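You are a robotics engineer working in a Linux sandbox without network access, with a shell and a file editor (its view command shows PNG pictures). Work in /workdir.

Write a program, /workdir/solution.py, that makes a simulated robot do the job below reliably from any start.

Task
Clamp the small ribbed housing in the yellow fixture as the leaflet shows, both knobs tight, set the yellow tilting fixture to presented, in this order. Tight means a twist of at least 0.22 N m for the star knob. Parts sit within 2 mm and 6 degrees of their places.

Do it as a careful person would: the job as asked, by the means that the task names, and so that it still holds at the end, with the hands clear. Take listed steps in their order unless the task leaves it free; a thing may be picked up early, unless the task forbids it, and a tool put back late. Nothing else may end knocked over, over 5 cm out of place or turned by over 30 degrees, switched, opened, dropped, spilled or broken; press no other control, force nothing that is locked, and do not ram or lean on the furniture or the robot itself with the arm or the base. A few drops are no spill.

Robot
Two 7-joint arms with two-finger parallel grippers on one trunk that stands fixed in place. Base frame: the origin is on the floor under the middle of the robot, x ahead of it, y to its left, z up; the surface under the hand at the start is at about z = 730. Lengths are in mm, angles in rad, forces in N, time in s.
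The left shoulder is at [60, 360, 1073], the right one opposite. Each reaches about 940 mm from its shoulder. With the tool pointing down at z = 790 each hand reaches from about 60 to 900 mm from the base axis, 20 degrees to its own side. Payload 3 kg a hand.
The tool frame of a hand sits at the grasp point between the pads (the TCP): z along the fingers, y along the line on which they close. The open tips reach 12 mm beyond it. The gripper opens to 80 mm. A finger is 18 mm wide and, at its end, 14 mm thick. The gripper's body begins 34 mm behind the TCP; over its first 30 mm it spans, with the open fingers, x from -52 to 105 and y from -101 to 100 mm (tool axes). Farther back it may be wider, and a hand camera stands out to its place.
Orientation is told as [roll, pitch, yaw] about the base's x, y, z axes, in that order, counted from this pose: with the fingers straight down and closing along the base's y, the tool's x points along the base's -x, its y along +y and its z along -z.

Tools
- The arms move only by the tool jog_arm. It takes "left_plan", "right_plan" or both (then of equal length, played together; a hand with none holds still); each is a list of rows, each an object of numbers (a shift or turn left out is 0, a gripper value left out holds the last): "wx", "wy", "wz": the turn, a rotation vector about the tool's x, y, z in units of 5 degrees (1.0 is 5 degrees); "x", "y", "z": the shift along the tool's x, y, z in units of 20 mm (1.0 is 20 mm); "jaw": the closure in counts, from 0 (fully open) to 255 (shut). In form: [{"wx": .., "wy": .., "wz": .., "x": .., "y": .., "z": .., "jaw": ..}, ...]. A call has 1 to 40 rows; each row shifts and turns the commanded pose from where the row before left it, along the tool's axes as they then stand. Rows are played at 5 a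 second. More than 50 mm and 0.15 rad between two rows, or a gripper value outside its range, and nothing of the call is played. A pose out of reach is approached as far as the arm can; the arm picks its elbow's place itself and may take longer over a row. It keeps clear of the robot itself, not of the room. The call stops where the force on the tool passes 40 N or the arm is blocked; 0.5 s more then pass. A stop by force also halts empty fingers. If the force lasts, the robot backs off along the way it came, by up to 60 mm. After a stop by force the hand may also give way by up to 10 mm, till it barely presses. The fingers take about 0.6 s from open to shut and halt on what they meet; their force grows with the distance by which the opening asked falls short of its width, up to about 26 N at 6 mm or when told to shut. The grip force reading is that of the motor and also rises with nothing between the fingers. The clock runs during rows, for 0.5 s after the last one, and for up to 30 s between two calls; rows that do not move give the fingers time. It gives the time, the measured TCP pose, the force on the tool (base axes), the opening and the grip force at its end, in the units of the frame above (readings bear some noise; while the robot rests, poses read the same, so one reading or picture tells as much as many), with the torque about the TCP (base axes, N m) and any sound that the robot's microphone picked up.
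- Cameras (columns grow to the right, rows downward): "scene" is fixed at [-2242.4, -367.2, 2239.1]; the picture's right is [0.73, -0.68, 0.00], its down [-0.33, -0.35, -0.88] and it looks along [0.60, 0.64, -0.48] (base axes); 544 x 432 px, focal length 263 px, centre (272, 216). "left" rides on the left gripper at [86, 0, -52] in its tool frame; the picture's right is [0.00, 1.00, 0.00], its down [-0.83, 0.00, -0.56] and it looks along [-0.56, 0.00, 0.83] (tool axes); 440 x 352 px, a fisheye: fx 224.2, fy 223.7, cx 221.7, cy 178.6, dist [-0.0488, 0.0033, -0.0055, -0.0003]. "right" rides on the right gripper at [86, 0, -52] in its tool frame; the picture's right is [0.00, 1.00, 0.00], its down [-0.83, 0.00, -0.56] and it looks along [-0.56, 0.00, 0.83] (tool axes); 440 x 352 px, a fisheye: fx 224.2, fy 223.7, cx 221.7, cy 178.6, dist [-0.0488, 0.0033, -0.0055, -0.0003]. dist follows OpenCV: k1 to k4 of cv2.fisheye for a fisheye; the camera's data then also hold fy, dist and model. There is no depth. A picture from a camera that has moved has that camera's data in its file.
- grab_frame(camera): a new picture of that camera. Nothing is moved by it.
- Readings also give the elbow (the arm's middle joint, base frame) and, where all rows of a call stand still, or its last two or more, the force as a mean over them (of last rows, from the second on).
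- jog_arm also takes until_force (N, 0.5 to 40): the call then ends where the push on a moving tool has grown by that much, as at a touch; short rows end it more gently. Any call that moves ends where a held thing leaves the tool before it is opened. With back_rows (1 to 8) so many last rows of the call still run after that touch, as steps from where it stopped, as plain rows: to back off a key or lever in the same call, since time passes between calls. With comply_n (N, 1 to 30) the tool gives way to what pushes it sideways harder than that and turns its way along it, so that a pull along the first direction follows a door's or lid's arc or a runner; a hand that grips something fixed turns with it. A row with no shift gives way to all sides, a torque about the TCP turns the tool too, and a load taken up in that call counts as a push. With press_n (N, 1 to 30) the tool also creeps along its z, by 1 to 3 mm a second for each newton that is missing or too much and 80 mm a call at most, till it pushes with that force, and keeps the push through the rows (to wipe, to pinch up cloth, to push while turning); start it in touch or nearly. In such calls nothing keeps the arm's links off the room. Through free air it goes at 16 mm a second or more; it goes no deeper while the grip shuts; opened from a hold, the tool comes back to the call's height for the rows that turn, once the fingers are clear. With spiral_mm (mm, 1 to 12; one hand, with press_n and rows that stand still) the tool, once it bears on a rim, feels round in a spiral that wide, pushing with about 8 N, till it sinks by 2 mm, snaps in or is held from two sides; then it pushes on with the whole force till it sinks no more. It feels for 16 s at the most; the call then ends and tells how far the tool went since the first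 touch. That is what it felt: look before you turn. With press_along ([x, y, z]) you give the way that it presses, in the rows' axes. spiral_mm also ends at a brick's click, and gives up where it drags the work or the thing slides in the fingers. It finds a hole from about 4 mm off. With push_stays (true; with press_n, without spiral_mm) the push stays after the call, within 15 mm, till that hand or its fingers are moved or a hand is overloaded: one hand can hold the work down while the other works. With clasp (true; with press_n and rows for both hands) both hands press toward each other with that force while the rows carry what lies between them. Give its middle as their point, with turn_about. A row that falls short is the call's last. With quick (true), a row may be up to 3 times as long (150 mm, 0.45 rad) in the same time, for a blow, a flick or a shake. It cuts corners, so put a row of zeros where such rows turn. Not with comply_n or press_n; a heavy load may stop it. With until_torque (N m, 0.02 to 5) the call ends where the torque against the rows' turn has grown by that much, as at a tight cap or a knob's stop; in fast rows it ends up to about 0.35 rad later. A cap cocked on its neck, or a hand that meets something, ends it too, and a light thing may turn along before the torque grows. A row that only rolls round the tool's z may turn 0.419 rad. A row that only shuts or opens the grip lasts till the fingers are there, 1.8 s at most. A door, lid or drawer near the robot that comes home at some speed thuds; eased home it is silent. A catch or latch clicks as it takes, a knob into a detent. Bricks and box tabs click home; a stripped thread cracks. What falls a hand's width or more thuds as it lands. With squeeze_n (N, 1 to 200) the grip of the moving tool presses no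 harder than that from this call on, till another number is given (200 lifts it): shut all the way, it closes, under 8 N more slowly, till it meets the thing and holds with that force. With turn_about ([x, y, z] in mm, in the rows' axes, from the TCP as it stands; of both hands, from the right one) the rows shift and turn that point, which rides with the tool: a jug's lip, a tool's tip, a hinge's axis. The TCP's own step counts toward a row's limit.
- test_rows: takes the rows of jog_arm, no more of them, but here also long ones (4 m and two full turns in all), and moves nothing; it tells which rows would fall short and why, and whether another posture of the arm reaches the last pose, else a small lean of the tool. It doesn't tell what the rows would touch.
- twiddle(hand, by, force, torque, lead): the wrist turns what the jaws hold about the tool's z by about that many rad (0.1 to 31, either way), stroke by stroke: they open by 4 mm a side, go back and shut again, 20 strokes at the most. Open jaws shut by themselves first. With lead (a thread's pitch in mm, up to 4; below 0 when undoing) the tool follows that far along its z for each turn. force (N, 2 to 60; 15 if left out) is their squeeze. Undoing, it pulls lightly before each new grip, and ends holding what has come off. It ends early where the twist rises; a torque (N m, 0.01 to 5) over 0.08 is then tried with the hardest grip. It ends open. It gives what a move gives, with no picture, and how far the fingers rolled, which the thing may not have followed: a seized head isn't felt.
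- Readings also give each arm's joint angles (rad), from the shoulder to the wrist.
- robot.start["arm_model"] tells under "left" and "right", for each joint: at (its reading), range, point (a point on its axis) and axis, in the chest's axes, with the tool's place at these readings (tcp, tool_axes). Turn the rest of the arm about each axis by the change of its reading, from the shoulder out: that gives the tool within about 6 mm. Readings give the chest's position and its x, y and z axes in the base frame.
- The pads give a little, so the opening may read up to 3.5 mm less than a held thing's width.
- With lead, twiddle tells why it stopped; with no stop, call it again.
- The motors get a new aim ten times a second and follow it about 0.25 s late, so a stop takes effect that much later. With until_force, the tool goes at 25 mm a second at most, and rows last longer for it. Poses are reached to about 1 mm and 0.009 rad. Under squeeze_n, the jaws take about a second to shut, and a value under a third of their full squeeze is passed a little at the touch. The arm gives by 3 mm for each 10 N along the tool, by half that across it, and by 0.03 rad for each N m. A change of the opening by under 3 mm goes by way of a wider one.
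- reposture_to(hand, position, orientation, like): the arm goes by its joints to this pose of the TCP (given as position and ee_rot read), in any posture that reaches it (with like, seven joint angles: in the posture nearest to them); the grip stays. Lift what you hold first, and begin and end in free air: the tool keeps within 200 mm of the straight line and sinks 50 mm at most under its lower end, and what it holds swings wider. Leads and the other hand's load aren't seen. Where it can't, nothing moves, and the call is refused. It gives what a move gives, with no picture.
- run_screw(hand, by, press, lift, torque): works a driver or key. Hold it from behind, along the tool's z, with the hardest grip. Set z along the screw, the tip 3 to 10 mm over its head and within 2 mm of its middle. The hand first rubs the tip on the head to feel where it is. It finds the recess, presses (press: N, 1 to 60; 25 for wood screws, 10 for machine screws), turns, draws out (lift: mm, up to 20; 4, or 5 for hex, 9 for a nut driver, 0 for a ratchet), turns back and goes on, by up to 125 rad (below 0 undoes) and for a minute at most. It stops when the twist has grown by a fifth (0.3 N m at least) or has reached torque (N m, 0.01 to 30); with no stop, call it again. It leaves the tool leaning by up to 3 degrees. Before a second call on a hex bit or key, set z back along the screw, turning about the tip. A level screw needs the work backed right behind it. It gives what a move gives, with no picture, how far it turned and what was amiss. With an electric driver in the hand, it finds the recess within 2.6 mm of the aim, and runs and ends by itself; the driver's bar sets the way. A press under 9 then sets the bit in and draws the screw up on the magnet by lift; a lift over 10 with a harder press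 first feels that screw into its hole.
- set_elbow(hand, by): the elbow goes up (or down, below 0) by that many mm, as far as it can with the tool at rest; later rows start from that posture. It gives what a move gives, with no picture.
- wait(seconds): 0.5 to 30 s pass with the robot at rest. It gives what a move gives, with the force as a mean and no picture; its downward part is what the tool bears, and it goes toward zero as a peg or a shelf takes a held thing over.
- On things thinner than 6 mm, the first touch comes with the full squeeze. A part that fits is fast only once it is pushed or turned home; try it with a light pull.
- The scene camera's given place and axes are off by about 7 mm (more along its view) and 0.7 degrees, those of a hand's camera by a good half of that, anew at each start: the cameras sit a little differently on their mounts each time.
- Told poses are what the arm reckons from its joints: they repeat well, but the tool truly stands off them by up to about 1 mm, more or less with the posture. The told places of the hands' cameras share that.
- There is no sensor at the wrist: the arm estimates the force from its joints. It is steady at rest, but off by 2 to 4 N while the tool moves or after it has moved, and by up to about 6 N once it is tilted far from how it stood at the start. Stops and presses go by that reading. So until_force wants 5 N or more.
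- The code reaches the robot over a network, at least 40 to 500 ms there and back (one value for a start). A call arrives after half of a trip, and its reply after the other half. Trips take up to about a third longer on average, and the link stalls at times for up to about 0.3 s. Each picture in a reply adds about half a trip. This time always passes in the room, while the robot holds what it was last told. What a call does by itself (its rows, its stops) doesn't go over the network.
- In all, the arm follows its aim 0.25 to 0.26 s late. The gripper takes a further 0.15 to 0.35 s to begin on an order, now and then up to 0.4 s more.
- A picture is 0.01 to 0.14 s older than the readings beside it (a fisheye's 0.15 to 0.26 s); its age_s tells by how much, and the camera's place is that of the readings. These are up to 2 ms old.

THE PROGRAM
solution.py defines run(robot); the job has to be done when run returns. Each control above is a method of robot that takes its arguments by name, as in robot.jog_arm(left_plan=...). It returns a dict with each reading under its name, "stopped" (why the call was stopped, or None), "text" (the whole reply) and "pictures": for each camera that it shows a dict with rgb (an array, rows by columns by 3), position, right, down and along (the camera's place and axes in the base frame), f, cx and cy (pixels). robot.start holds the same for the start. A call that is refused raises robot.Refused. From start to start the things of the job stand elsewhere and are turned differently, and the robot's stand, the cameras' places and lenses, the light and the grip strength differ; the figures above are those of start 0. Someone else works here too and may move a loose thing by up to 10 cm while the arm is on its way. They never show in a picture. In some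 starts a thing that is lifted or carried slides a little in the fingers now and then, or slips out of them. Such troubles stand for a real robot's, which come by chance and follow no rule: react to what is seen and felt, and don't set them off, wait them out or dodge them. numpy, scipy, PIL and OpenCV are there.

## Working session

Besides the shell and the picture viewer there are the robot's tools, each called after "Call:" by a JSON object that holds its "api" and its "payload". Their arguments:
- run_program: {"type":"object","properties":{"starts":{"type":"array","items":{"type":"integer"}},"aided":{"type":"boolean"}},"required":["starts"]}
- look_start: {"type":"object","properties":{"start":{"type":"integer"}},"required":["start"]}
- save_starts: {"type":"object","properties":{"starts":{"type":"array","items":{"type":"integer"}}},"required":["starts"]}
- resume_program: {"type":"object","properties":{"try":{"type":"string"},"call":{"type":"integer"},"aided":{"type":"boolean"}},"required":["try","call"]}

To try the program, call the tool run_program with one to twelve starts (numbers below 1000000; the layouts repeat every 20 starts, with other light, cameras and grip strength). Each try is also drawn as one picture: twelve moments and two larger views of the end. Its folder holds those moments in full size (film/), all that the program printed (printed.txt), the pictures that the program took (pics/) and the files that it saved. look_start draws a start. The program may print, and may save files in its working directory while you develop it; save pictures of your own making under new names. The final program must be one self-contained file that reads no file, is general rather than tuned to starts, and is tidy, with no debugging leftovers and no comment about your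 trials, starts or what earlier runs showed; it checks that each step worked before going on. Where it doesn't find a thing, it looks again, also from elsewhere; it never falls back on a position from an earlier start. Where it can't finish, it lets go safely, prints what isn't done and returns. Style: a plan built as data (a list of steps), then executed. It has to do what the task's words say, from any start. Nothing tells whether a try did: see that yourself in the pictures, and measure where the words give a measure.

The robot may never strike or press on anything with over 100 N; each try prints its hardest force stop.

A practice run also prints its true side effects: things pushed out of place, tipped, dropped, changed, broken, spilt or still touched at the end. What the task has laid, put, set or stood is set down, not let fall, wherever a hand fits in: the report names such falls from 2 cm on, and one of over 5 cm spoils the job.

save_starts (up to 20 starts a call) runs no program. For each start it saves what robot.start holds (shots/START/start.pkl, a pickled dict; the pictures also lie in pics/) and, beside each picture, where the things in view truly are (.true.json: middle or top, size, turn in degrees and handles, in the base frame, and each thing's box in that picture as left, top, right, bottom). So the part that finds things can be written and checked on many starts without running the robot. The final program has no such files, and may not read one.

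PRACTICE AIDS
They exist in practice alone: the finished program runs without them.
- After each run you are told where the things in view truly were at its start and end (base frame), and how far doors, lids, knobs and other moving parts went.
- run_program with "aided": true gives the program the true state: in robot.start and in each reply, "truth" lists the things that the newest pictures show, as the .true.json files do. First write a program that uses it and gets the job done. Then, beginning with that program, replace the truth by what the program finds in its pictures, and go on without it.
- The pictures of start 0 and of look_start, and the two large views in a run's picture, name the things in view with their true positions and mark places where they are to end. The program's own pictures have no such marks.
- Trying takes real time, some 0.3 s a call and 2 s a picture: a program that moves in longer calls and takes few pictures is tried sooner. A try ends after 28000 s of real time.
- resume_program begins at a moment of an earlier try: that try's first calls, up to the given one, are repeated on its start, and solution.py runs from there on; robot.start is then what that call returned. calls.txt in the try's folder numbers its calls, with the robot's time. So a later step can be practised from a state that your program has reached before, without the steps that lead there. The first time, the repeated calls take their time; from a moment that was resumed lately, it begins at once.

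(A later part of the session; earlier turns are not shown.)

```bash
cd /workdir; cat dev/src/50_arm.py; cat dev/res.py; cat dev/hooks.py; cat dev/mk.sh
```

```text
# ---------------------------------------------------------------- the arms

SHOULDERS = {"left": (60.0, 360.0, 1073.0), "right": (60.0, -360.0, 1073.0)}
TWIST_RANGE = {"left": (-209.0, 119.0), "right": (-119.0, 209.0)}
WRIST_REACH, FLANGE_DEPTH, WRIST_OFFSET = 714.0, 207.0, 88.0
UPPER_ARM, FOREARM, FOREARM_CRANK = 326.6, 392.8, 12.1
# Balls round the forearm and the elbow: how far each lies from the wrist (back along the forearm,
# toward the other arm, and toward the elbow), and its radius.
FOREARM_BALLS = np.array([(0, 0, 0, 65), (0, 85, 0, 62), (75, 80, 0, 55), (150, 55, 0, 60),
                          (220, 0, 0, 70), (0, 0, FOREARM, 158)])
ELBOW_ROOM = 260.0
TWIST_MARGIN = 14.0
MOST_ROWS = 40
TOUCH = 8.0
CRAMPED, FAR = 7.0, 50.0


def tool_at(x, y, z, yaw=0.0, pitch=0.0):
    """A pose of the tool. With yaw and pitch zero it points down, the camera toward -x."""
    return flat(x, y, z, yaw) @ frame(turn=(0, pitch, 0)) @ POINTING_DOWN


def row_between(a, b):
    step = inverse(a) @ b
    values = np.r_[step[:3, 3] / 20, turn_of(step) / 5]
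    return dict(zip(("x", "y", "z", "wx", "wy", "wz"), map(float, values)))


def rows_along(path):
    return [row_between(a, b) for a, b in itertools.pairwise(path)]


def jaw_row(width):
    return {"jaw": int(np.clip(round(255 * (1 - width / FULLY_OPEN)), 0, 255))}


class Arm:
    """One arm: its reach, its pose as far as it is known, and its calls to the robot."""

    def __init__(self, robot, side):
        self.robot, self.side = robot, side
        self.shoulder = np.array(SHOULDERS[side])
        self.mount = np.eye(4)
        self.bias = np.zeros(3)
        self.reading = dict(robot.start)
        self.shunned = []
        self.pose = self.measured()

    def read(self, name):
        return np.array(self.reading[f"{self.side}_{name}"], float)

    @property
    def width(self):
        return float(self.read("gripper_width"))

    def measured(self):
        turn = Rotation.from_euler("xyz", self.read("ee_rot")).as_rotvec(degrees=True)
        return frame(self.read("position") + self.bias, turn) @ POINTING_DOWN

    def wrist(self, pose):
        """The wrist's place, and how far the last joint is turned, for poses of the tool."""
        x, y, z, tip = np.moveaxis(np.asarray(pose)[..., :3, :], -1, 0)
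        flange = tip - FLANGE_DEPTH * z
        a, b = (np.sum((self.shoulder - flange) * axis, axis=-1) for axis in (x, y))
        inward = unit(a[..., None] * x + b[..., None] * y)
        middle = np.mean(TWIST_RANGE[self.side])
        twist = middle + wrapped(np.degrees(np.arctan2(b, a)) - middle)
        return flange + WRIST_OFFSET * inward, twist

    def forearm(self, poses):
        """The centres of the forearm's balls for poses of the tool, with the elbow up."""
        wrist, z = self.wrist(poses)[0], poses[:, :3, 2]
        for _ in range(2):
            span = np.linalg.norm(self.shoulder - wrist, axis=1, keepdims=True)
            line = (self.shoulder - wrist) / span
            cosine = (span ** 2 + FOREARM ** 2 - UPPER_ARM ** 2) / (2 * span * FOREARM)
            rise = np.arccos(np.clip(cosine, -1, 1))
            to_elbow, back = (line * np.cos(angle) + unit(UP - line * line[:, 2:]) * np.sin(angle)
                              for angle in (rise, rise + math.radians(FOREARM_CRANK)))
            across = unit(np.cross(back, z))
            wrist = poses[:, :3, 3] - FLANGE_DEPTH * z + WRIST_OFFSET * np.cross(z, across)
        axes = np.stack([back, np.sign(self.shoulder[1]) * across, to_elbow], axis=1)
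        return wrist[:, None] + FOREARM_BALLS[:, :3] @ axes

    def stretch(self, pose):
        return np.linalg.norm(self.wrist(pose)[0] - self.shoulder, axis=-1)

    def reaches(self, pose, slack=0.0):
        low, high = TWIST_RANGE[self.side]
        twist, margin = self.wrist(pose)[1], TWIST_MARGIN - slack
        return ((self.stretch(pose) <= WRIST_REACH + slack / 3)
                & (twist >= low + margin) & (twist <= high - margin))

    def shuns(self, poses):
        """Which poses are close to one that the arm has failed to come to."""
        close = np.zeros(len(poses), bool)
        for failed in self.shunned:
            close |= np.linalg.norm((poses - failed)[:, :3] * [50, 50, 50, 1], axis=(1, 2)) < 20
        return close

    def clearances(self, poses, balls, boxes):
        """For each pose of the tool, the least gap between the boxes and the forearm or the balls
        that the tool carries."""
        poses = np.asarray(poses)
        centres = balls[:, :3] @ poses[:, :3, :3].transpose(0, 2, 1) + poses[:, None, :3, 3]
        centres = np.concatenate([centres, self.forearm(poses)], axis=1)
        radii = np.r_[balls[:, 3], FOREARM_BALLS[:, 3]]
        least = np.full(len(poses), FAR)
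        for box in boxes:
            near = np.linalg.norm(centres - box.middle[:3, 3], axis=-1) < (
                np.linalg.norm(box.half) + radii + least[:, None])
            gaps = np.full(near.shape, np.inf)
            gaps[near] = box.distance(centres[near])
            least = np.minimum(least, (gaps - radii).min(axis=1))
        return least

    def drawn_in(self, pose):
        """The pose, moved level toward the shoulder as far as the arm's length asks."""
        for _ in range(200):
            if self.stretch(pose) <= WRIST_REACH - 5:
                break
            toward = (self.shoulder - self.wrist(pose)[0]) * [1, 1, 0]
            pose = shifted(pose, 3 * unit(toward))
        return pose

    def coordinates(self, pose):
        """Position, swing away from upright, and the yaw that the last joint's range allows."""
        axis = pose[:3, 2]
        swing = unit(np.cross(axis, UP)) * math.degrees(math.acos(np.clip(-axis[2], -1, 1)))
        yaw = yaw_of(frame(turn=-swing) @ pose @ POINTING_DOWN)
        wrist, twist = self.wrist(pose)
        about = math.degrees(math.atan2(*(wrist - self.shoulder)[1::-1])) + twist
        return np.r_[pose[:3, 3], swing, about + wrapped(yaw - about)]

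    def path(self, poses, step=40.0, turn=7.0):
        """Poses from the first of these through the others, in small steps."""
        path = [poses[0]]
        for a, b in itertools.pairwise(map(self.coordinates, poses)):
            angle = np.linalg.norm((b - a)[3:6]) + abs((b - a)[6])
            count = math.ceil(max(np.linalg.norm((b - a)[:3]) / step, angle / turn) - 1e-3)
            for c in np.linspace(a, b, count + 1)[1:]:
                path.append(frame(c[:3], c[3:6]) @ tool_at(0, 0, 0, c[6]))
        return path

    def call(self, control, **arguments):
        try:
            reply = getattr(self.robot, control)(**arguments)
        except self.robot.Refused as refusal:
            raise Trouble(f"the {self.side} arm refused a call: {refusal}") from refusal
        self.reading.update(reply)
        return reply

    def play(self, rows, **options):
        """Play rows. Returns why they were stopped, or None."""
        for first in range(0, len(rows), MOST_ROWS):
            plan = {f"{self.side}_plan": rows[first:first + MOST_ROWS]}
            stopped = self.call("jog_arm", **plan, **options)["stopped"]
            if stopped:
                self.pose = self.measured()
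                if "left the tool" in stopped:
                    raise Slip(f"something slipped from the {self.side} hand")
                return stopped
        return None

    def glide(self, *poses, step=40.0, turn=7.0, **options):
        """Go straight through these poses. Returns why the move was stopped, or None."""
        path = self.path([self.pose, *poses], step, turn)
        if len(path) < 2:
            return None
        stopped = self.play(rows_along(path) + [{}], **options)
        if not stopped:
            distance, angle = apart(self.measured(), path[-1])
            if distance > 8 or angle > 3:
                self.pose = self.measured()
                return f"it fell {distance:.0f} mm and {angle:.0f} degrees short"
            self.pose = path[-1]
        return stopped

    def go(self, *poses, **options):
        """Like glide, where nothing should be in the way; if something is, the arm backs off."""
        path = self.path([self.pose, *poses], 10.0, 2.0)
        stopped = self.glide(*poses, **options)
        if stopped:
            reached = np.argmin([sum(apart(pose, self.pose)) for pose in path])
            self.glide(path[max(reached - 5, 0)])
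            raise Trouble(f"the {self.side} arm was stopped: {stopped}")

    def feel(self, goal, step=5.0):
        """Go gently toward a pose till something bears on the tool. Returns the distance left."""
        for _ in range(4):
            before = self.pose
            stopped = self.glide(goal, step=step, until_force=TOUCH)
            if not stopped or apart(before, self.pose)[0] < 2:
                break
        return apart(self.pose, goal)[0]

    def slide_on(self, goal):
        """Lower a held part over its pin or stud; if it lands on the tip, feel for the hole."""
        self.feel(raised(goal, -5), step=3)
        if self.pose[2, 3] - goal[2, 3] > 3:
            down = (-self.pose[2, :3]).tolist()
            self.play([{}] * 3, press_n=TOUCH, spiral_mm=4, press_along=down)
            self.pose = self.measured()
        return self.pose[2, 3] - goal[2, 3] <= 3 and distance_between(self.pose, goal) < 4.5

    def raise_elbow(self):
        """The elbow drifts sideways as the arm moves; the clearances hold with it upright."""
        sideways = unit(np.cross(self.forearm(self.pose[None])[0, 0] - self.shoulder, UP))
        if abs((self.read("elbow") - self.shoulder) @ sideways) > 10:
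            self.call("set_elbow", hand=self.side, by=300)

    def could_follow(self, poses):
        """Ask the robot whether the arm can go from here through these poses."""
        path = self.path([self.pose, *poses], 250.0, 45.0)
        rows = rows_along(path)[:MOST_ROWS] or [{}]
        try:
            reply = self.robot.test_rows(**{f"{self.side}_plan": rows})
        except self.robot.Refused:
            return False
        return "short" not in reply["text"]

    def set_jaws(self, width):
        self.play([jaw_row(width), {}, {}])
        return self.width

    def roll(self, angle, rate, jaws=None, **options):
        """Roll about the tool's z, advancing as a right-hand thread would; first set the jaws."""
        count = math.ceil(abs(angle) / rate - 1e-6)
        step = flat(0, 0, THREAD_PITCH * angle / 360 / max(count, 1), angle / max(count, 1))
        rows = [row_between(np.eye(4), step)] * count
        stopped = self.play(([] if jaws is None else [jaw_row(jaws), {}]) + rows + [{}], **options)
        if not stopped:
            self.pose = self.pose @ np.linalg.matrix_power(step, count)
        return stopped

    def look(self):
        """A new picture; the camera's place also tells the tool's pose best."""
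        picture = self.call("grab_frame", camera=self.side)["pictures"][self.side]
        view = View(picture, self, self.width)
        self.pose = view.tool
        self.bias = self.pose[:3, 3] - self.read("position")
        return view


def viewpoints(arm, spot, boxes):
    """A few poses from which an arm's camera sees a spot on the table from different sides."""
    poses, sides = [], []
    for height, yaw in itertools.product((100, 140, 190, 250), range(0, 360, 20)):
        pose = arm.drawn_in(tool_at(*spot[:2], TABLE + height, yaw))
        eye = (pose @ CAMERA)[:3, 3]
        side = unit((eye - spot)[:2])
        if (all(side @ other < 0.1 for other in sides) and arm.reaches(pose)
                and not any(box.hides(eye, spot + 15 * UP) for box in boxes)
                and arm.clearances([pose], hand_balls(FULLY_OPEN), boxes)[0] > 15):
            poses.append(pose)
            sides.append(side)
    return sorted(poses, key=lambda pose: arm.coordinates(pose)[6])


def table_up_to(height):
    return Box((200, 1400), (-1400, 1400), (TABLE - 300, TABLE + height))


# Ways up from a pose: straight, or drifting to one side by so much for each mm of height.
ASCENTS = [UP] + [(*point, 1.0) for drift in (0.2, 0.5) for point in circle(0, 0, drift)[::6]]


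def route(arm, start, goal, balls, boxes):
    """Poses that lead from start to goal: up, across as low as is clear, and down. Or None."""
    across = boxes + [table_up_to(LOOSE_HEIGHT)]

    def clear(poses, things, gap):
        path = arm.path(poses, 10.0, 5.0)
        return (arm.reaches(path, slack=10.0)[1:-1].all()
                and arm.clearances(path, balls, things).min() >= gap)

    def top_of(pose, z, ascents, margin):
        height = z - pose[2, 3]
        tops = [pose] if height <= 0 else [arm.drawn_in(shifted(pose, height * np.array(way)))
                                           for way in ascents]
        gap = min(arm.clearances([pose], balls, boxes)[0] - 18 / margin, margin / 3)
        free = itertools.compress(tops, arm.clearances(tops, balls, across) >= margin)
        return next((top for top in free if clear([pose, top], boxes, gap)), None)

    heights = np.arange(min(start[2, 3], goal[2, 3]), TABLE + 440, 20.0)
    manners = ((ASCENTS[:1], 12), (ASCENTS, 12), (ASCENTS, 5))
    for (ascents, margin), z in itertools.product(manners, heights):
        first, last = top_of(start, z, ascents, margin), top_of(goal, z, ascents, margin)
        if first is not None and last is not None:
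            middle = (arm.coordinates(first) + arm.coordinates(last)) / 2
            halfway = arm.drawn_in(frame(middle[:3], middle[3:6]) @ tool_at(0, 0, 0, middle[6]))
            if clear([first, halfway, last], across, margin):
                return [first, halfway, last, goal]
    return None


"""python res.py RUN PIC FIRST_STEP LAST_STEP [extra code file] -> solution.py resuming with that picture's state"""
from dv import *
import sys,subprocess
pics=run_pics('../runs/'+sys.argv[1])[:int(sys.argv[2])+1]; p=pics[-1]
mounts={q['side']:q['mount'].tolist() for q in pics}
extra=open(sys.argv[5]).read() if len(sys.argv)>5 else 'def prelude(job): pass\n'
code=f'''
{extra}
_init2 = Job.__init__
def _i2(self, robot):
    _init2(self, robot); b = self.bench
    b.fixture = np.array({p['fixture'].tolist()}); b.leaflets = [np.array(l) for l in {[l.tolist() for l in p['leaflets']]}]
    b.seated = {{k: Thing(HOUSING if 'hous' in k else STRAP if 'strap' in k else KNOB, np.array(T)) for k, T in { {k:T.tolist() for k,T in p['seated'].items()} }.items()}}
    for arm in self.arms: arm.mount = np.array({mounts}[arm.side]); self.calibrated.add(arm); arm.look()
    self.rounds = 1
    prelude(self)
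Job.__init__ = _i2
PLAN[:] = PLAN[{sys.argv[3]}:{sys.argv[4]}]
'''
open('/tmp/res_hook.py','w').write(code); subprocess.run(['./mk.sh','hooks.py','/tmp/res_hook.py'])


import pickle, time, builtins
_n = [0]; TAG = ['v', None]; _log = open('log.txt', 'w'); _T = [0, 0]
np.set_printoptions(precision=2, suppress=True, linewidth=200)
def log(*a): _log.write(f'[{_T[1]} {_T[0]:.0f}s] ' + ' '.join(map(str, a)) + '\n'); _log.flush()
def print(*a): builtins.print(*a); log('PRINT', *a)
def lean_of(pose): return math.degrees(math.acos(np.clip(pose[2, 2], -1, 1)))
def _p(T): return f'{np.round(T[:3,3]).astype(int).tolist()}y{yaw_of(T):.0f}'
def _tp(T): return f'{np.round(T[:3,3]).astype(int).tolist()}y{yaw_of(T@POINTING_DOWN):.0f}t{180-lean_of(T):.0f}'
_T0 = {}; LIMIT = [2000]
_call = Arm.call
def _c(self, control, **a):
    r = _call(self, control, **a); _T[0] = r.get('t', _T[0]); _T[1] += 1
    if _T[0] and _T[0] - _T0.setdefault('t', _T[0]) > LIMIT[0]: log('ABORT'); raise SystemExit('time limit')
    if r.get('stopped'): log('  stop', self.side, r['stopped'].split(':')[-1][:50], np.round(self.read('position')).tolist(), 'F', self.read('contact_force'), 'T', self.read('torque'), 'w', self.width)
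    if JOB and JOB[0].bench.fixture is not None and control == 'jog_arm' and RACK.at(JOB[0].bench.fixture).distance(self.read('elbow')) < 140: log('  NEAR RACK', self.read('elbow'), RACK.at(JOB[0].bench.fixture).distance(self.read('elbow')).round(), TAG[0])
    for line in r['text'].splitlines():
        if not line.startswith(('left', 'right', 'chest', 'head', 't:', 'stopped', 'truth', 'stops so', 'hardest press')) and control != 'grab_frame': log('  TEXT', line[:150])
    return r
Arm.call = _c
_cf = Arm.could_follow
def _c2(self, poses):
    _T[1] += 1; r = _cf(self, poses)
    if not r: log('  cannot follow', self.side, [_tp(p) for p in poses[:5]])
    return r
Arm.could_follow = _c2
_look = Arm.look
def _save(self):
    view = _look(self); rep = self.reading
    pic = dict(rep['pictures'][self.side], side=self.side, width=self.width, truth=rep.get('truth'), tag=TAG[0], note=TAG[1], mount=self.mount, t=rep['t'], fixture=JOB[0].bench.fixture, held=JOB[0].load and JOB[0].load.held, kind=JOB[0].load and JOB[0].load.thing.kind.name, seated={k: t.pose for k, t in JOB[0].bench.seated.items()}, leaflets=JOB[0].bench.leaflets)
    pickle.dump(pic, open(f'p{_n[0]:03d}.pkl', 'wb')); view.name = _n[0]; _n[0] += 1
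    log('  pic', view.name, TAG[0], self.side, _tp(self.pose))
    return view
Arm.look = _save
JOB = []
_init = Job.__init__
def _i(self, robot): _init(self, robot); JOB.append(self)
Job.__init__ = _i
def _wrap(owner, name, after=None, before=None, tag=True):
    f = owner[name] if isinstance(owner, dict) else getattr(owner, name)
    def g(*a, **k):
        old = TAG[0]
        if tag: TAG[0] = name
        if before: log(name, before(*a, **k))
        t0 = time.process_time()
        try: r = f(*a, **k)
        finally: TAG[0] = old
        if after: log('  ' + name, after(r, *a, **k), f'({time.process_time()-t0:.1f})' if time.process_time() - t0 > 1 else '')
        return r
    if isinstance(owner, dict): owner[name] = g
    else:
        setattr(owner, name, g)
        for i, s in enumerate(PLAN):
            if s.action is f: PLAN[i] = s._replace(action=g)
G = globals()
def _k(kind): return kind.name + str([k is kind for k in KINDS].index(True))
def _carry(c, *a):
    if c is None: return 'None'
    g = c.grasp
    return f"{_k(g.thing.kind)} {_p(g.thing.pose)} {g.arm.side} {_tp(g.thing.pose@inverse(g.held))} {g.grip and tuple(g.grip)} open {g.opening} -> {'seat' if c.seated else 'drag' if len(c.trail) else 'stage'} {_p(c.destination)} cost {c.cost:.1f}"
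_wrap(G, 'easiest_carry', _carry, tag=False)
_wrap(G, 'fit_in_hand', lambda r, *a: f'{r[1].values} sup {r[1].support:.2f} n {r[1].count}', tag=False)
_fn = fit_near; _best = []
def fit_near(v, e, *a, **k):
    r = _fn(v, e, *a, **k)
    if e is KNOB.edges and TAG[0] == 'sits':
        _best.append(r)
        if len(_best) < 6: return r
        b = max(_best, key=lambda r: r[1].support); _best.clear()
    else: b = r
    log(f"  fit_near {'fixture' if e is FIXTURE_EDGES else 'part'} {b[1].values} sup {b[1].support:.2f} n {b[1].count}")
    return r
_wrap(G, 'fit_cameras', lambda r, *a: f'{r[0][:3,3]} {turn_of(r[0])} F {r[1][:3,3]} {yaw_of(r[1]):.2f} sup {r[2]:.2f}', tag=False)
_wrap(G, 'spot_leaflets', lambda r, *a: [_p(l) for l in r], tag=False)
_wrap(Bench, 'notice', lambda r, b, *a: ' '.join(t.kind.name[0] + _p(t.pose) for t in b.loose), tag=False)
_wrap(Arm, 'feel', lambda r, *a, **k: f'left {r:.1f}', tag=False)
_wrap(G, 'identify', lambda r, *a: r and (_k(r.kind), _p(r.pose)), tag=False)
_wrap(G, 'strangers', lambda r, *a: [s[:2].round().tolist() for s in r], tag=False)
_wrap(G, 'tilt_seen', lambda r, *a: r, tag=False)
_sj = Arm.set_jaws; _G = []
def _s(self, w):
    r = _sj(self, w)
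    if w == 0 and TAG[0] not in ('run_down', 'tighten'): log('  grip', self.side, r, self.read('gripper_force'))
    return r
Arm.set_jaws = _s
_re = Arm.raise_elbow
def _r(self):
    e = self.read('elbow'); _re(self); rack = RACK.at(JOB[0].bench.fixture)
    if (e != self.read('elbow')).any(): log('  elbow', self.side, e, '->', self.read('elbow'), self.read('joint angles')[:3], 'rack', rack.distance(np.array([e, self.read('elbow')])).round())
Arm.raise_elbow = _r
_wrap(Job, 'free_yaws', lambda r, *a: (r[0].side, *r[1:]), tag=False)
_wrap(Job, 'wind', lambda r, j, seat, *a: f'{r} turns {j.turns[seat.name]:.2f} {a}', tag=False)
for _name in ('install', 'run_down', 'tighten'): _wrap(Job, _name, before=lambda j, s, *a: s.name)
for _name in ('survey', 'look_for', 'approach', 'drag', 'take', 'lay_down', 'aim', 'insert', 'sits', 'examine', 'lay_aside', 'present', 'recover'):
    if hasattr(Job, _name): _wrap(Job, _name, before=lambda *a, **k: '')
#!/bin/bash
cd /workdir/dev; cat src/*.py "$@" > ../solution.py; python -m py_compile ../solution.py
```

```bash
cd /workdir; ls runs | tail -30; ls runs/045_start201; wc -l runs/045_start201/calls.txt runs/045_start202/calls.txt; cat runs/045_start201/printed.txt; cat runs/045_start202/printed.txt; head -5 runs/045_start202/calls.txt
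```

```text
040_start51
040_start53
040_start58
041_start25
042_start96
043_start76
044_start135
044_start152
044_start156
044_start176
044_start30
044_start32
044_start33
044_start34
044_start35
044_start36
044_start39
044_start48
045_start200
045_start201
045_start202
045_start203
045_start204
045_start205
045_start206
045_start207
045_start209
045_start211
045_start217
045_start218
calls.txt
film
film.png
pics
printed.txt
solution.py
  852 runs/045_start201/calls.txt
  699 runs/045_start202/calls.txt
 1551 total
  trouble: something slipped from the right hand
  trouble: the right knob does not come tight
  trouble: the right knob does not come tight
  trouble: the right knob does not come tight
  trouble: the right knob does not come tight
  trouble: the right knob does not come tight
  trouble: the right knob does not come tight
  trouble: the right knob does not come tight
Not done: try the right knob again; tilt the fixture to presented; take the hands away
  trouble: the left hand met something on its way down
  trouble: the right knob does not come tight
  trouble: the right knob does not come tight
  trouble: the right knob does not come tight
  trouble: the right knob does not come tight
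  trouble: the right knob does not come tight
  trouble: the right knob does not come tight
Not done: tighten the right knob; tighten the left knob; try the right knob again; tilt the fixture to presented; take the hands away
1 2.0 s test_rows
2 4.0 s jog_arm
3 4.5 s test_rows
4 6.9 s jog_arm
5 7.3 s grab_frame
```

```bash
cd /workdir; cat runs/045_start202/calls.txt | awk '{printf "%s:%s:%s  ", $1,$2,substr($4,1,4)} NR%10==0{print ""}' | sed -n 12,45p; ls runs/045_start202/pics | tail -50 | tr '\n' ' '
```

```text
111:206.4:grab  112:207.7:jog_  113:209.2:jog_  114:212.8:jog_  115:214.5:jog_  116:216.5:jog_  117:218.5:jog_  118:218.9:grab  119:220.6:test  120:222.6:jog_  
121:225.8:jog_  122:227.4:set_  123:230.2:jog_  124:231.6:set_  125:232.9:jog_  126:233.4:grab  127:235.3:jog_  128:238.7:jog_  129:240.3:jog_  130:240.8:test  
131:242.4:jog_  132:245.7:jog_  133:248.9:jog_  134:252.0:jog_  135:254.0:jog_  136:254.4:grab  137:255.1:test  138:258.3:jog_  139:260.0:jog_  140:260.5:grab  
141:261.4:test  142:264.8:jog_  143:266.4:jog_  144:266.9:test  145:268.8:jog_  146:272.2:jog_  147:274.3:jog_  148:275.9:jog_  149:276.3:grab  150:277.0:test  
151:280.2:jog_  152:282.6:jog_  153:283.1:grab  154:283.8:test  155:287.0:jog_  156:289.4:jog_  157:289.9:grab  158:292.2:test  159:295.2:jog_  160:296.8:set_  
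161:297.3:grab  162:299.1:jog_  163:302.5:jog_  164:304.8:jog_  165:306.7:jog_  166:307.2:test  167:308.7:jog_  168:312.1:jog_  169:314.9:jog_  170:316.6:jog_  
171:320.5:jog_  172:321.9:jog_  173:323.9:jog_  174:325.8:jog_  175:326.2:grab  176:327.2:test  177:329.2:jog_  178:332.4:jog_  179:334.1:jog_  180:334.5:grab  
181:336.4:jog_  182:339.8:jog_  183:341.7:jog_  184:343.7:jog_  185:344.2:grab  186:345.6:jog_  187:346.2:test  188:347.6:jog_  189:350.0:jog_  190:350.5:grab  
191:351.9:jog_  192:353.5:jog_  193:354.0:grab  194:355.5:jog_  195:356.9:jog_  196:360.7:jog_  197:362.5:jog_  198:364.2:jog_  199:366.2:jog_  200:366.7:grab  
201:368.7:test  202:372.0:jog_  203:373.9:jog_  204:374.4:test  205:376.5:jog_  206:379.9:jog_  207:382.2:jog_  208:382.7:grab  209:384.5:jog_  210:387.9:jog_  
211:389.9:jog_  212:391.8:jog_  213:392.2:grab  214:393.6:jog_  215:394.1:test  216:395.4:jog_  217:397.8:jog_  218:398.3:grab  219:399.7:jog_  220:401.1:jog_  
221:401.6:grab  222:403.1:jog_  223:404.7:jog_  224:407.1:jog_  225:408.7:jog_  226:410.4:jog_  227:412.3:jog_  228:412.9:grab  229:413.7:test  230:415.3:jog_  
231:418.5:jog_  232:419.0:grab  233:421.8:jog_  234:423.3:jog_  235:425.4:jog_  236:428.8:jog_  237:433.0:jog_  238:435.0:jog_  239:438.4:jog_  240:442.6:jog_  
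241:444.6:jog_  242:447.9:jog_  243:452.0:jog_  244:454.0:jog_  245:457.3:jog_  246:461.5:jog_  247:463.9:jog_  248:467.3:jog_  249:471.5:jog_  250:474.2:jog_  
251:477.6:jog_  252:481.6:jog_  253:483.5:jog_  254:486.9:jog_  255:491.1:jog_  256:493.1:jog_  257:496.5:jog_  258:500.6:jog_  259:502.6:jog_  260:506.0:jog_  
261:510.1:jog_  262:512.1:jog_  263:513.5:jog_  264:516.1:jog_  265:518.1:jog_  266:519.3:test  267:522.7:jog_  268:524.3:jog_  269:524.8:test  270:526.8:jog_  
271:530.1:jog_  272:530.6:grab  273:532.4:jog_  274:535.8:jog_  275:538.3:jog_  276:540.3:jog_  277:540.8:grab  278:542.3:jog_  279:543.0:test  280:544.8:jog_  
281:548.2:jog_  282:549.6:jog_  283:550.0:grab  284:551.4:jog_  285:553.1:jog_  286:553.6:grab  287:555.0:jog_  288:556.5:jog_  289:559.0:jog_  290:560.5:jog_  
291:562.5:jog_  292:564.4:jog_  293:565.0:grab  294:565.8:test  295:569.0:jog_  296:570.7:jog_  297:571.2:test  298:572.7:jog_  299:576.0:jog_  300:578.6:jog_  
301:579.0:grab  302:581.6:jog_  303:583.1:jog_  304:585.6:jog_  305:588.2:jog_  306:591.6:jog_  307:593.6:jog_  308:596.2:jog_  309:599.6:jog_  310:601.7:jog_  
311:604.3:jog_  312:607.7:jog_  313:609.7:jog_  314:612.2:jog_  315:615.6:jog_  316:618.1:jog_  317:620.7:jog_  318:624.5:jog_  319:626.5:jog_  320:629.2:jog_  
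321:632.6:jog_  322:634.6:jog_  323:637.2:jog_  324:640.5:jog_  325:642.5:jog_  326:645.1:jog_  327:648.9:jog_  328:650.8:jog_  329:653.4:jog_  330:656.8:jog_  
331:658.8:jog_  332:661.3:jog_  333:664.7:jog_  334:666.7:jog_  335:669.3:jog_  336:672.5:jog_  337:674.6:jog_  338:677.2:jog_  339:680.6:jog_  340:682.5:jog_  
341:685.2:jog_  342:689.0:jog_  343:691.0:jog_  344:693.5:jog_  345:696.9:jog_  346:698.8:jog_  347:701.1:jog_  348:703.1:jog_  349:705.0:jog_  350:705.6:test  
351:707.2:jog_  352:710.4:jog_  353:712.5:jog_  354:713.0:grab  355:716.0:jog_  356:717.6:jog_  357:719.7:jog_  358:727.5:jog_  359:730.9:jog_  360:733.0:jog_  
361:740.7:jog_  362:744.9:jog_  363:746.9:jog_  364:756.3:jog_  365:759.7:jog_  366:761.7:jog_  367:770.7:jog_  368:774.1:jog_  369:776.1:jog_  370:780.9:jog_  
371:782.9:jog_  372:784.8:jog_  373:785.5:test  374:787.0:jog_  375:789.8:jog_  376:790.3:grab  377:793.2:jog_  378:794.7:jog_  379:796.8:jog_  380:808.2:jog_  
381:811.5:jog_  382:813.9:jog_  383:823.7:jog_  384:827.0:jog_  385:829.0:jog_  386:832.5:jog_  387:834.4:jog_  388:836.3:jog_  389:837.0:test  390:838.6:jog_  
391:840.6:jog_  392:841.0:grab  393:844.0:jog_  394:845.6:jog_  395:847.6:jog_  396:854.0:jog_  397:856.8:jog_  398:859.2:jog_  399:865.7:jog_  400:868.3:jog_  
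401:870.5:jog_  402:881.9:jog_  403:885.5:jog_  404:887.4:jog_  405:890.4:jog_  406:893.3:jog_  407:895.3:jog_  408:895.8:test  409:897.4:jog_  410:899.4:jog_  
411:899.9:grab  412:902.7:jog_  413:904.3:jog_  414:906.6:jog_  415:917.2:jog_  416:920.6:jog_  417:922.7:jog_  418:932.8:jog_  419:936.2:jog_  420:938.3:jog_  
421:948.3:jog_  422:952.4:jog_  423:954.9:jog_  424:964.9:jog_  425:968.3:jog_  426:970.2:jog_  427:975.0:jog_  428:977.0:jog_  429:978.9:jog_  430:979.5:test  
431:981.1:jog_  432:983.8:jog_  433:984.3:grab  434:987.1:jog_  435:988.6:jog_  436:990.8:jog_  437:1001.5:jog_  438:1004.9:jog_  439:1006.8:jog_  440:1017.9:jog_  
441:1021.2:jog_  442:1023.1:jog_  443:1026.2:jog_  444:1028.2:jog_  445:1030.2:jog_  446:1030.7:test  447:1032.3:jog_  448:1034.2:jog_  449:1034.8:grab  450:1037.6:jog_  
270_left.json 270_left.png 315_right.json 315_right.png 320_right.json 320_right.png 326_right.json 326_right.png 330_right.json 330_right.png 337_right.json 337_right.png 345_left.json 345_left.png 402_left.json 402_left.png 426_left.json 426_left.png 444_left.json 444_left.png 464_left.json 464_left.png 488_left.json 488_left.png 504_left.json 504_left.png 521_left.json 521_left.png 545_left.json 545_left.png 562_left.json 562_left.png 581_left.json 581_left.png 605_left.json 605_left.png 621_left.json 621_left.png 647_left.json 647_left.png 670_left.json 670_left.png 687_left.json 687_left.png 707_left.json 707_left.png 730_left.json 730_left.png 747_left.json 747_left.png 
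```

View /workdir/runs/045_start202/film.png

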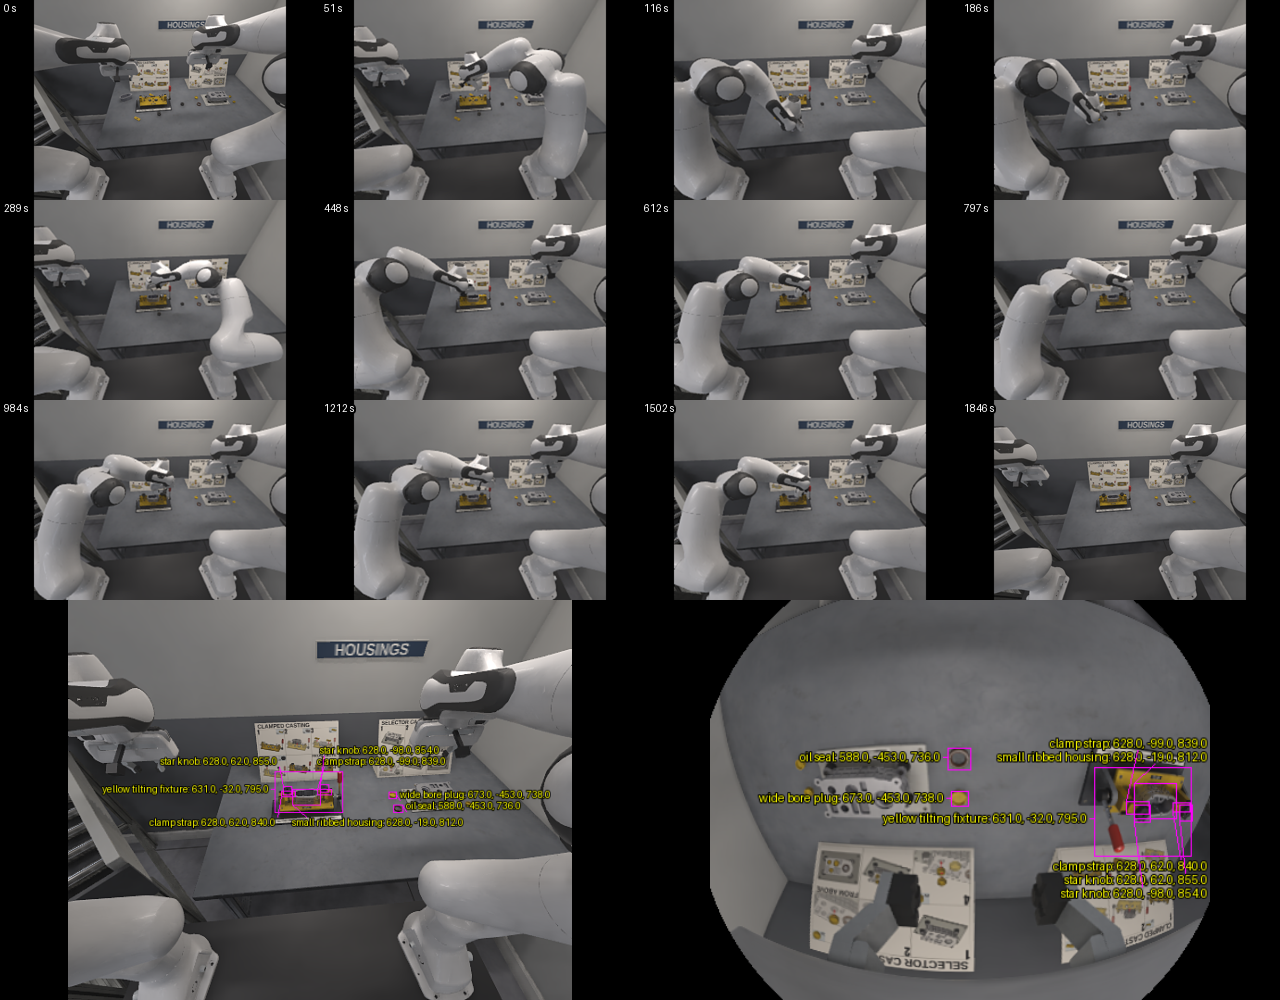

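```bash
cd /workdir; for r in runs/*start62 runs/*start65 runs/*start95; do echo == $r; grep -n -E "tighten|wind|stop .*torque|grip " $r/log.txt | cut -c1-170 | tail -40; done
```

```text
== runs/039_start62
232:[385 752s]   wind True turns 7.06 (np.float64(7.7), 0.38, 4) 
238:[386 752s] tighten the left knob
240:[390 757s]   pic 52 tighten left [627, 63, 895]y32t0
243:[402 807s]   stop left  the torque grew by the amount asked; the commande [627.0, 62.0, 869.0] F [-1.1  0.2 -0.6] T [-0.22 -0.29 -0.1 ] w 32.8
244:[405 813s]   stop left  the torque grew by the amount asked; the commande [627.0, 62.0, 870.0] F [ 0.2 -0.5  2.2] T [0.32 0.09 0.05] w 32.8
245:[408 818s]   stop left  the torque grew by the amount asked; the commande [626.0, 61.0, 869.0] F [ 1.3 -1.3 -0.1] T [ 0.07  0.01 -0.09] w 32.8
246:[411 824s]   stop left  the torque grew by the amount asked; the commande [626.0, 61.0, 870.0] F [-1.6  3.2  0.6] T [-0.13 -0.12 -0.01] w 32.8
247:[414 830s]   stop left  the torque grew by the amount asked; the commande [626.0, 61.0, 870.0] F [-0.9 -0.4  0.1] T [-0.2 -0.1 -0.1] w 32.8
248:[417 836s]   stop left  the torque grew by the amount asked; the commande [627.0, 62.0, 870.0] F [-1.7  0.1 -0.2] T [ 0.16 -0.08 -0.19] w 32.8
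249:[420 842s]   stop left  the torque grew by the amount asked; the commande [627.0, 62.0, 870.0] F [ 1.  -1.6  0.9] T [ 0.16  0.   -0.12] w 32.8
250:[423 847s]   stop left  the torque grew by the amount asked; the commande [627.0, 62.0, 870.0] F [ 0.5  0.2 -0.6] T [ 0.19  0.02 -0.06] w 32.8
251:[426 853s]   stop left  the torque grew by the amount asked; the commande [627.0, 62.0, 870.0] F [0.5 0.2 1.3] T [ 0.11  0.04 -0.17] w 32.8
252:[429 861s]   stop left  the torque grew by the amount asked; the commande [627.0, 62.0, 870.0] F [-0.6  1.1  0. ] T [-0.36 -0.11 -0.11] w 32.8
253:[431 865s]   wind False turns 6.89 (np.float64(6.9), 0.48, 4) 
255:[435 868s]   pic 53 tighten left [628, 63, 894]y32t0
258:[439 876s]   stop left  the torque grew by the amount asked; the commande [626.0, 61.0, 867.0] F [-0.9  1.1  1.2] T [ 0.15 -0.02  0.03] w 32.8
259:[442 882s]   stop left  the torque grew by the amount asked; the commande [626.0, 61.0, 867.0] F [ 0.   0.  -0.3] T [-0.1  -0.17 -0.11] w 32.8
260:[445 887s]   stop left  the torque grew by the amount asked; the commande [626.0, 61.0, 867.0] F [-0.9  1.4 -0.9] T [-0.07  0.05  0.08] w 32.8
261:[448 892s]   stop left  the torque grew by the amount asked; the commande [626.0, 61.0, 867.0] F [-0.5 -0.2  0.1] T [-0.29 -0.27 -0.25] w 33.1
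262:[450 896s]   wind True turns 7.02 (np.float64(7.6924554884447565), 0.38, 4) 
268:[451 896s] tighten the right knob
270:[455 900s]   pic 55 tighten left [629, -98, 895]y5t0
273:[459 908s]   stop left  the torque grew by the amount asked; the commande [626.0, -98.0, 867.0] F [ 0.2 -0.8 -0.1] T [ 0.09 -0.02 -0.17] w 32.8
274:[462 913s]   stop left  the torque grew by the amount asked; the commande [626.0, -98.0, 867.0] F [ 1.8  0.3 -1.7] T [-0.24  0.08 -0.45] w 32.8
275:[465 919s]   stop left  the torque grew by the amount asked; the commande [626.0, -98.0, 867.0] F [-2.   0.7  1.2] T [ 0.21 -0.11  0.  ] w 32.8
276:[468 927s]   stop left  the torque grew by the amount asked; the commande [627.0, -98.0, 867.0] F [-0.8 -0.6 -0.4] T [ 0.09 -0.18 -0.25] w 32.8
277:[471 933s]   stop left  the torque grew by the amount asked; the commande [627.0, -98.0, 867.0] F [-0.3  0.7  2. ] T [ 0.1   0.13 -0.18] w 32.8
278:[474 940s]   stop left  the torque grew by the amount asked; the commande [627.0, -98.0, 867.0] F [ 1.1 -1.6  0.9] T [ 0.31  0.09 -0.21] w 32.4
279:[477 951s]   stop left  the torque grew by the amount asked; the commande [628.0, -97.0, 867.0] F [ 0.3 -0.2  0. ] T [-0.18 -0.6  -0.09] w 32.8
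280:[483 976s]   stop left  the torque grew by the amount asked; the commande [627.0, -97.0, 868.0] F [-2.4 -0.2  0.3] T [-0.29 -0.27 -0.05] w 32.8
281:[486 986s]   stop left  the torque grew by the amount asked; the commande [627.0, -97.0, 868.0] F [ 1.8 -1.2  1.4] T [ 0.13  0.26 -0.07] w 32.4
282:[489 993s]   stop left  the torque grew by the amount asked; the commande [627.0, -98.0, 869.0] F [-1.8 -0.9 -1.1] T [ 0.05 -0.15 -0.15] w 32.8
283:[492 1003s]   stop left  the torque grew by the amount asked; the commande [628.0, -98.0, 869.0] F [-1.7 -0.3  1.1] T [-0.12 -0.25 -0.11] w 32.8
284:[495 1010s]   stop left  the torque grew by the amount asked; the commande [627.0, -98.0, 869.0] F [-0.8 -1.9 -1.6] T [ 0.09 -0.06 -0.11] w 32.8
285:[500 1021s]   wind False turns 8.66 (np.float64(8.655064631272472), 0.48, 4) 
287:[504 1025s]   pic 56 tighten left [628, -97, 896]y5t0
290:[508 1033s]   stop left  the torque grew by the amount asked; the commande [627.0, -98.0, 867.0] F [0.2 0.3 0.5] T [ 0.1  -0.04 -0.08] w 32.8
291:[511 1038s]   stop left  the torque grew by the amount asked; the commande [627.0, -98.0, 867.0] F [-1.3 -1.2 -0.2] T [ 0.09 -0.28 -0.29] w 33.1
292:[513 1041s]   wind True turns 8.71 (np.float64(9.455064631272473), 0.38, 4) 
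300:[520 1054s]   grip right 22.0 30.7
== runs/039_start65
49:[68 114s]   grip left 21.6 24.0
75:[93 146s]   grip left 21.6 24.2
88:[112 180s]   grip right 21.6 23.9
113:[137 212s]   grip right 33.0 24.3
134:[164 257s]   grip right 33.0 24.1
158:[198 311s]   grip right 33.0 23.7
181:[254 432s]   wind False turns 5.30 (5.3, 0.35, 20) 
185:[258 459s]   grip right 0.0 18.1
210:[293 514s]   grip right 32.8 23.6
230:[326 580s]   grip right 32.8 24.2
250:[358 631s]   grip right 32.8 23.2
270:[382 678s]   grip right 32.8 23.9
295:[454 819s]   wind False turns 5.30 (5.3, 0.35, 20) 
296:[454 819s] tighten the right knob
298:[458 824s]   pic 76 tighten left [677, -99, 896]y5t0
301:[468 861s]   stop left  the torque grew by the amount asked; the commande [678.0, -99.0, 867.0] F [-1.5  0.5  0.2] T [-0.11 -0.36 -0.07] w 33.0
302:[479 903s]   wind False turns 6.90 (np.float64(6.9), 0.48, 4) 
304:[483 905s]   pic 77 tighten left [677, -97, 896]y5t0
307:[487 912s]   stop left  the torque grew by the amount asked; the commande [677.0, -99.0, 866.0] F [ 0.1  1.  -0.1] T [-0.1  -0.18 -0.12] w 33.0
308:[489 915s]   wind True turns 6.92 (np.float64(7.7), 0.38, 4) 
314:[490 915s] tighten the left knob
316:[494 919s]   pic 79 tighten left [677, 62, 895]y33t0
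319:[502 949s]   stop left  the torque grew by the amount asked; the commande [678.0, 61.0, 865.0] F [-1.9  2.7  1. ] T [-0.64 -0.15 -0.05] w 32.8
320:[505 959s]   stop left  the torque grew by the amount asked; the commande [678.0, 61.0, 865.0] F [-1.8  1.   0.1] T [-0.09 -0.22 -0.13] w 32.8
321:[511 985s]   wind False turns 6.88 (np.float64(6.9), 0.48, 4) 
323:[515 994s]   pic 80 tighten left [678, 62, 896]y33t0
326:[519 1001s]   stop left  the torque grew by the amount asked; the commande [677.0, 61.0, 865.0] F [-0.5  1.  -0.3] T [-0.51 -0.03 -0.14] w 33.0
327:[521 1004s]   wind True turns 6.90 (np.float64(7.678314722126307), 0.38, 4) 
333:[522 1004s] tighten the right knob
335:[526 1008s]   pic 82 tighten left [677, -98, 895]y5t0
338:[530 1016s]   stop left  the torque grew by the amount asked; the commande [678.0, -99.0, 865.0] F [-1.   1.1 -0.1] T [-0.43 -0.18 -0.14] w 32.8
339:[533 1024s]   stop left  the torque grew by the amount asked; the commande [678.0, -99.0, 866.0] F [-0.5 -0.6 -1.5] T [-0.03 -0.23 -0.07] w 32.8
340:[536 1033s]   stop left  the torque grew by the amount asked; the commande [678.0, -99.0, 866.0] F [-0.5  1.9 -3.1] T [-0.29 -0.21  0.06] w 33.0
341:[545 1071s]   stop left  the torque grew by the amount asked; the commande [678.0, -99.0, 868.0] F [ 0.4 -1.4  1.2] T [-0.02 -0.27  0.04] w 33.0
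342:[548 1083s]   stop left  the torque grew by the amount asked; the commande [677.0, -99.0, 868.0] F [-1.7 -0.6 -0.2] T [-0.28 -0.31  0.12] w 33.0
343:[553 1099s]   wind False turns 8.52 (np.float64(8.521846317733386), 0.48, 4) 
345:[557 1104s]   pic 83 tighten left [678, -98, 896]y5t0
348:[561 1112s]   stop left  the torque grew by the amount asked; the commande [677.0, -98.0, 865.0] F [-0.1  0.2 -2.2] T [-0.17 -0.14 -0.23] w 32.8
349:[563 1115s]   wind True turns 8.54 (np.float64(9.321846317733387), 0.38, 4) 
357:[570 1128s]   grip right 22.0 23.8
== runs/039_start95
178:[284 575s] tighten the right knob
180:[288 580s]   pic 43 tighten left [679, -98, 896]y5t0
183:[306 654s]   wind False turns 6.90 (np.float64(6.9), 0.48, 4) 
185:[310 659s]   pic 44 tighten left [678, -98, 898]y5t0
188:[314 670s]   stop left  the torque grew by the amount asked; the commande [678.0, -98.0, 865.0] F [-0.4  0.5 -1.4] T [ 0.07  0.03 -0.15] w 33.1
189:[317 681s]   stop left  the torque grew by the amount asked; the commande [677.0, -98.0, 866.0] F [ 0.5  0.2 -0.2] T [ 0.03  0.09 -0.13] w 32.9
190:[320 688s]   stop left  the torque grew by the amount asked; the commande [677.0, -98.0, 866.0] F [ 0.2  0.5 -1.1] T [-0.13  0.15 -0.02] w 32.9
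191:[323 693s]   stop left  the torque grew by the amount asked; the commande [677.0, -98.0, 866.0] F [ 0.3 -0.6 -0.9] T [ 0.13  0.14 -0.17] w 32.9
192:[326 701s]   stop left  the torque grew by the amount asked; the commande [677.0, -98.0, 866.0] F [ 1.3  0.6 -1.2] T [-0.11  0.18 -0.11] w 32.8
193:[329 707s]   stop left  the torque grew by the amount asked; the commande [677.0, -98.0, 867.0] F [-0.7  0.  -0.5] T [-0.11  0.15  0.06] w 33.0
194:[332 713s]   stop left  the torque grew by the amount asked; the commande [677.0, -98.0, 867.0] F [-0.2  0.4 -1.3] T [-0.04 -0.04 -0.23] w 33.0
195:[337 725s]   wind False turns 7.70 (np.float64(7.7), 0.38, 4) 
197:[341 730s]   pic 45 tighten left [679, -98, 895]y5t0
200:[345 738s]   stop left  the torque grew by the amount asked; the commande [678.0, -98.0, 866.0] F [-0.4  1.7 -0.3] T [-0.24  0.02 -0.05] w 33.0
201:[348 744s]   stop left  the torque grew by the amount asked; the commande [678.0, -98.0, 867.0] F [ 1.4 -0.6 -1.7] T [ 0.22  0.13 -0.23] w 33.0
202:[350 747s]   wind True turns 7.75 (np.float64(8.5), 0.3, 4) 
208:[351 747s] tighten the left knob
210:[355 751s]   pic 47 tighten left [678, 62, 895]y33t0
213:[369 813s]   wind False turns 6.90 (np.float64(6.9), 0.48, 4) 
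215:[373 820s]   pic 48 tighten left [679, 62, 898]y33t0
218:[377 828s]   stop left  the torque grew by the amount asked; the commande [678.0, 62.0, 865.0] F [-0.2  0.3 -1.2] T [-0.14 -0.03 -0.14] w 32.8
219:[379 831s]   wind True turns 6.91 (np.float64(7.7), 0.38, 4) 
225:[380 831s] tighten the right knob
227:[384 835s]   pic 50 tighten left [678, -98, 895]y5t0
230:[388 844s]   stop left  the torque grew by the amount asked; the commande [678.0, -98.0, 866.0] F [-0.5  0.2  0.1] T [-0.03  0.04 -0.15] w 33.0
231:[405 924s]   wind False turns 9.35 (np.float64(9.345921282135244), 0.48, 4) 
233:[409 928s]   pic 51 tighten left [678, -99, 898]y5t0
236:[413 942s]   stop left  the torque grew by the amount asked; the commande [678.0, -98.0, 865.0] F [-0.1 -0.1 -1.9] T [ 0.01  0.33 -0.15] w 32.8
237:[416 949s]   stop left  the torque grew by the amount asked; the commande [677.0, -98.0, 866.0] F [ 0.   0.6 -1.8] T [-0.03 -0.05 -0.16] w 33.0
238:[419 957s]   stop left  the torque grew by the amount asked; the commande [677.0, -98.0, 866.0] F [-0.5 -0.9 -1.9] T [ 0.05  0.04 -0.2 ] w 32.8
239:[422 964s]   stop left  the torque grew by the amount asked; the commande [678.0, -98.0, 866.0] F [-1.1  0.  -1.8] T [ 0.13  0.05 -0.35] w 33.0
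240:[425 976s]   stop left  the torque grew by the amount asked; the commande [678.0, -98.0, 867.0] F [-0.1  0.3 -0.2] T [ 0.07  0.04 -0.18] w 32.8
241:[430 988s]   wind False turns 10.15 (np.float64(10.145921282135244), 0.38, 4) 
243:[434 992s]   pic 52 tighten left [679, -98, 895]y5t0
246:[438 1000s]   stop left  the torque grew by the amount asked; the commande [678.0, -98.0, 865.0] F [ 0.   1.  -0.6] T [-0.2   0.01 -0.03] w 32.9
247:[441 1006s]   stop left  the torque grew by the amount asked; the commande [678.0, -98.0, 865.0] F [ 0.8 -0.5 -1.2] T [-0.14  0.17 -0.09] w 32.9
248:[444 1012s]   stop left  the torque grew by the amount asked; the commande [678.0, -98.0, 866.0] F [ 0.8 -0.9 -1.3] T [-0.16  0.07 -0.1 ] w 33.0
249:[447 1017s]   stop left  the torque grew by the amount asked; the commande [678.0, -98.0, 866.0] F [ 0.1  0.6 -1.3] T [ 0.1   0.17 -0.2 ] w 32.9
250:[449 1020s]   wind True turns 10.29 (np.float64(10.945921282135245), 0.3, 4) 
258:[456 1034s]   grip right 22.0 22.2
```

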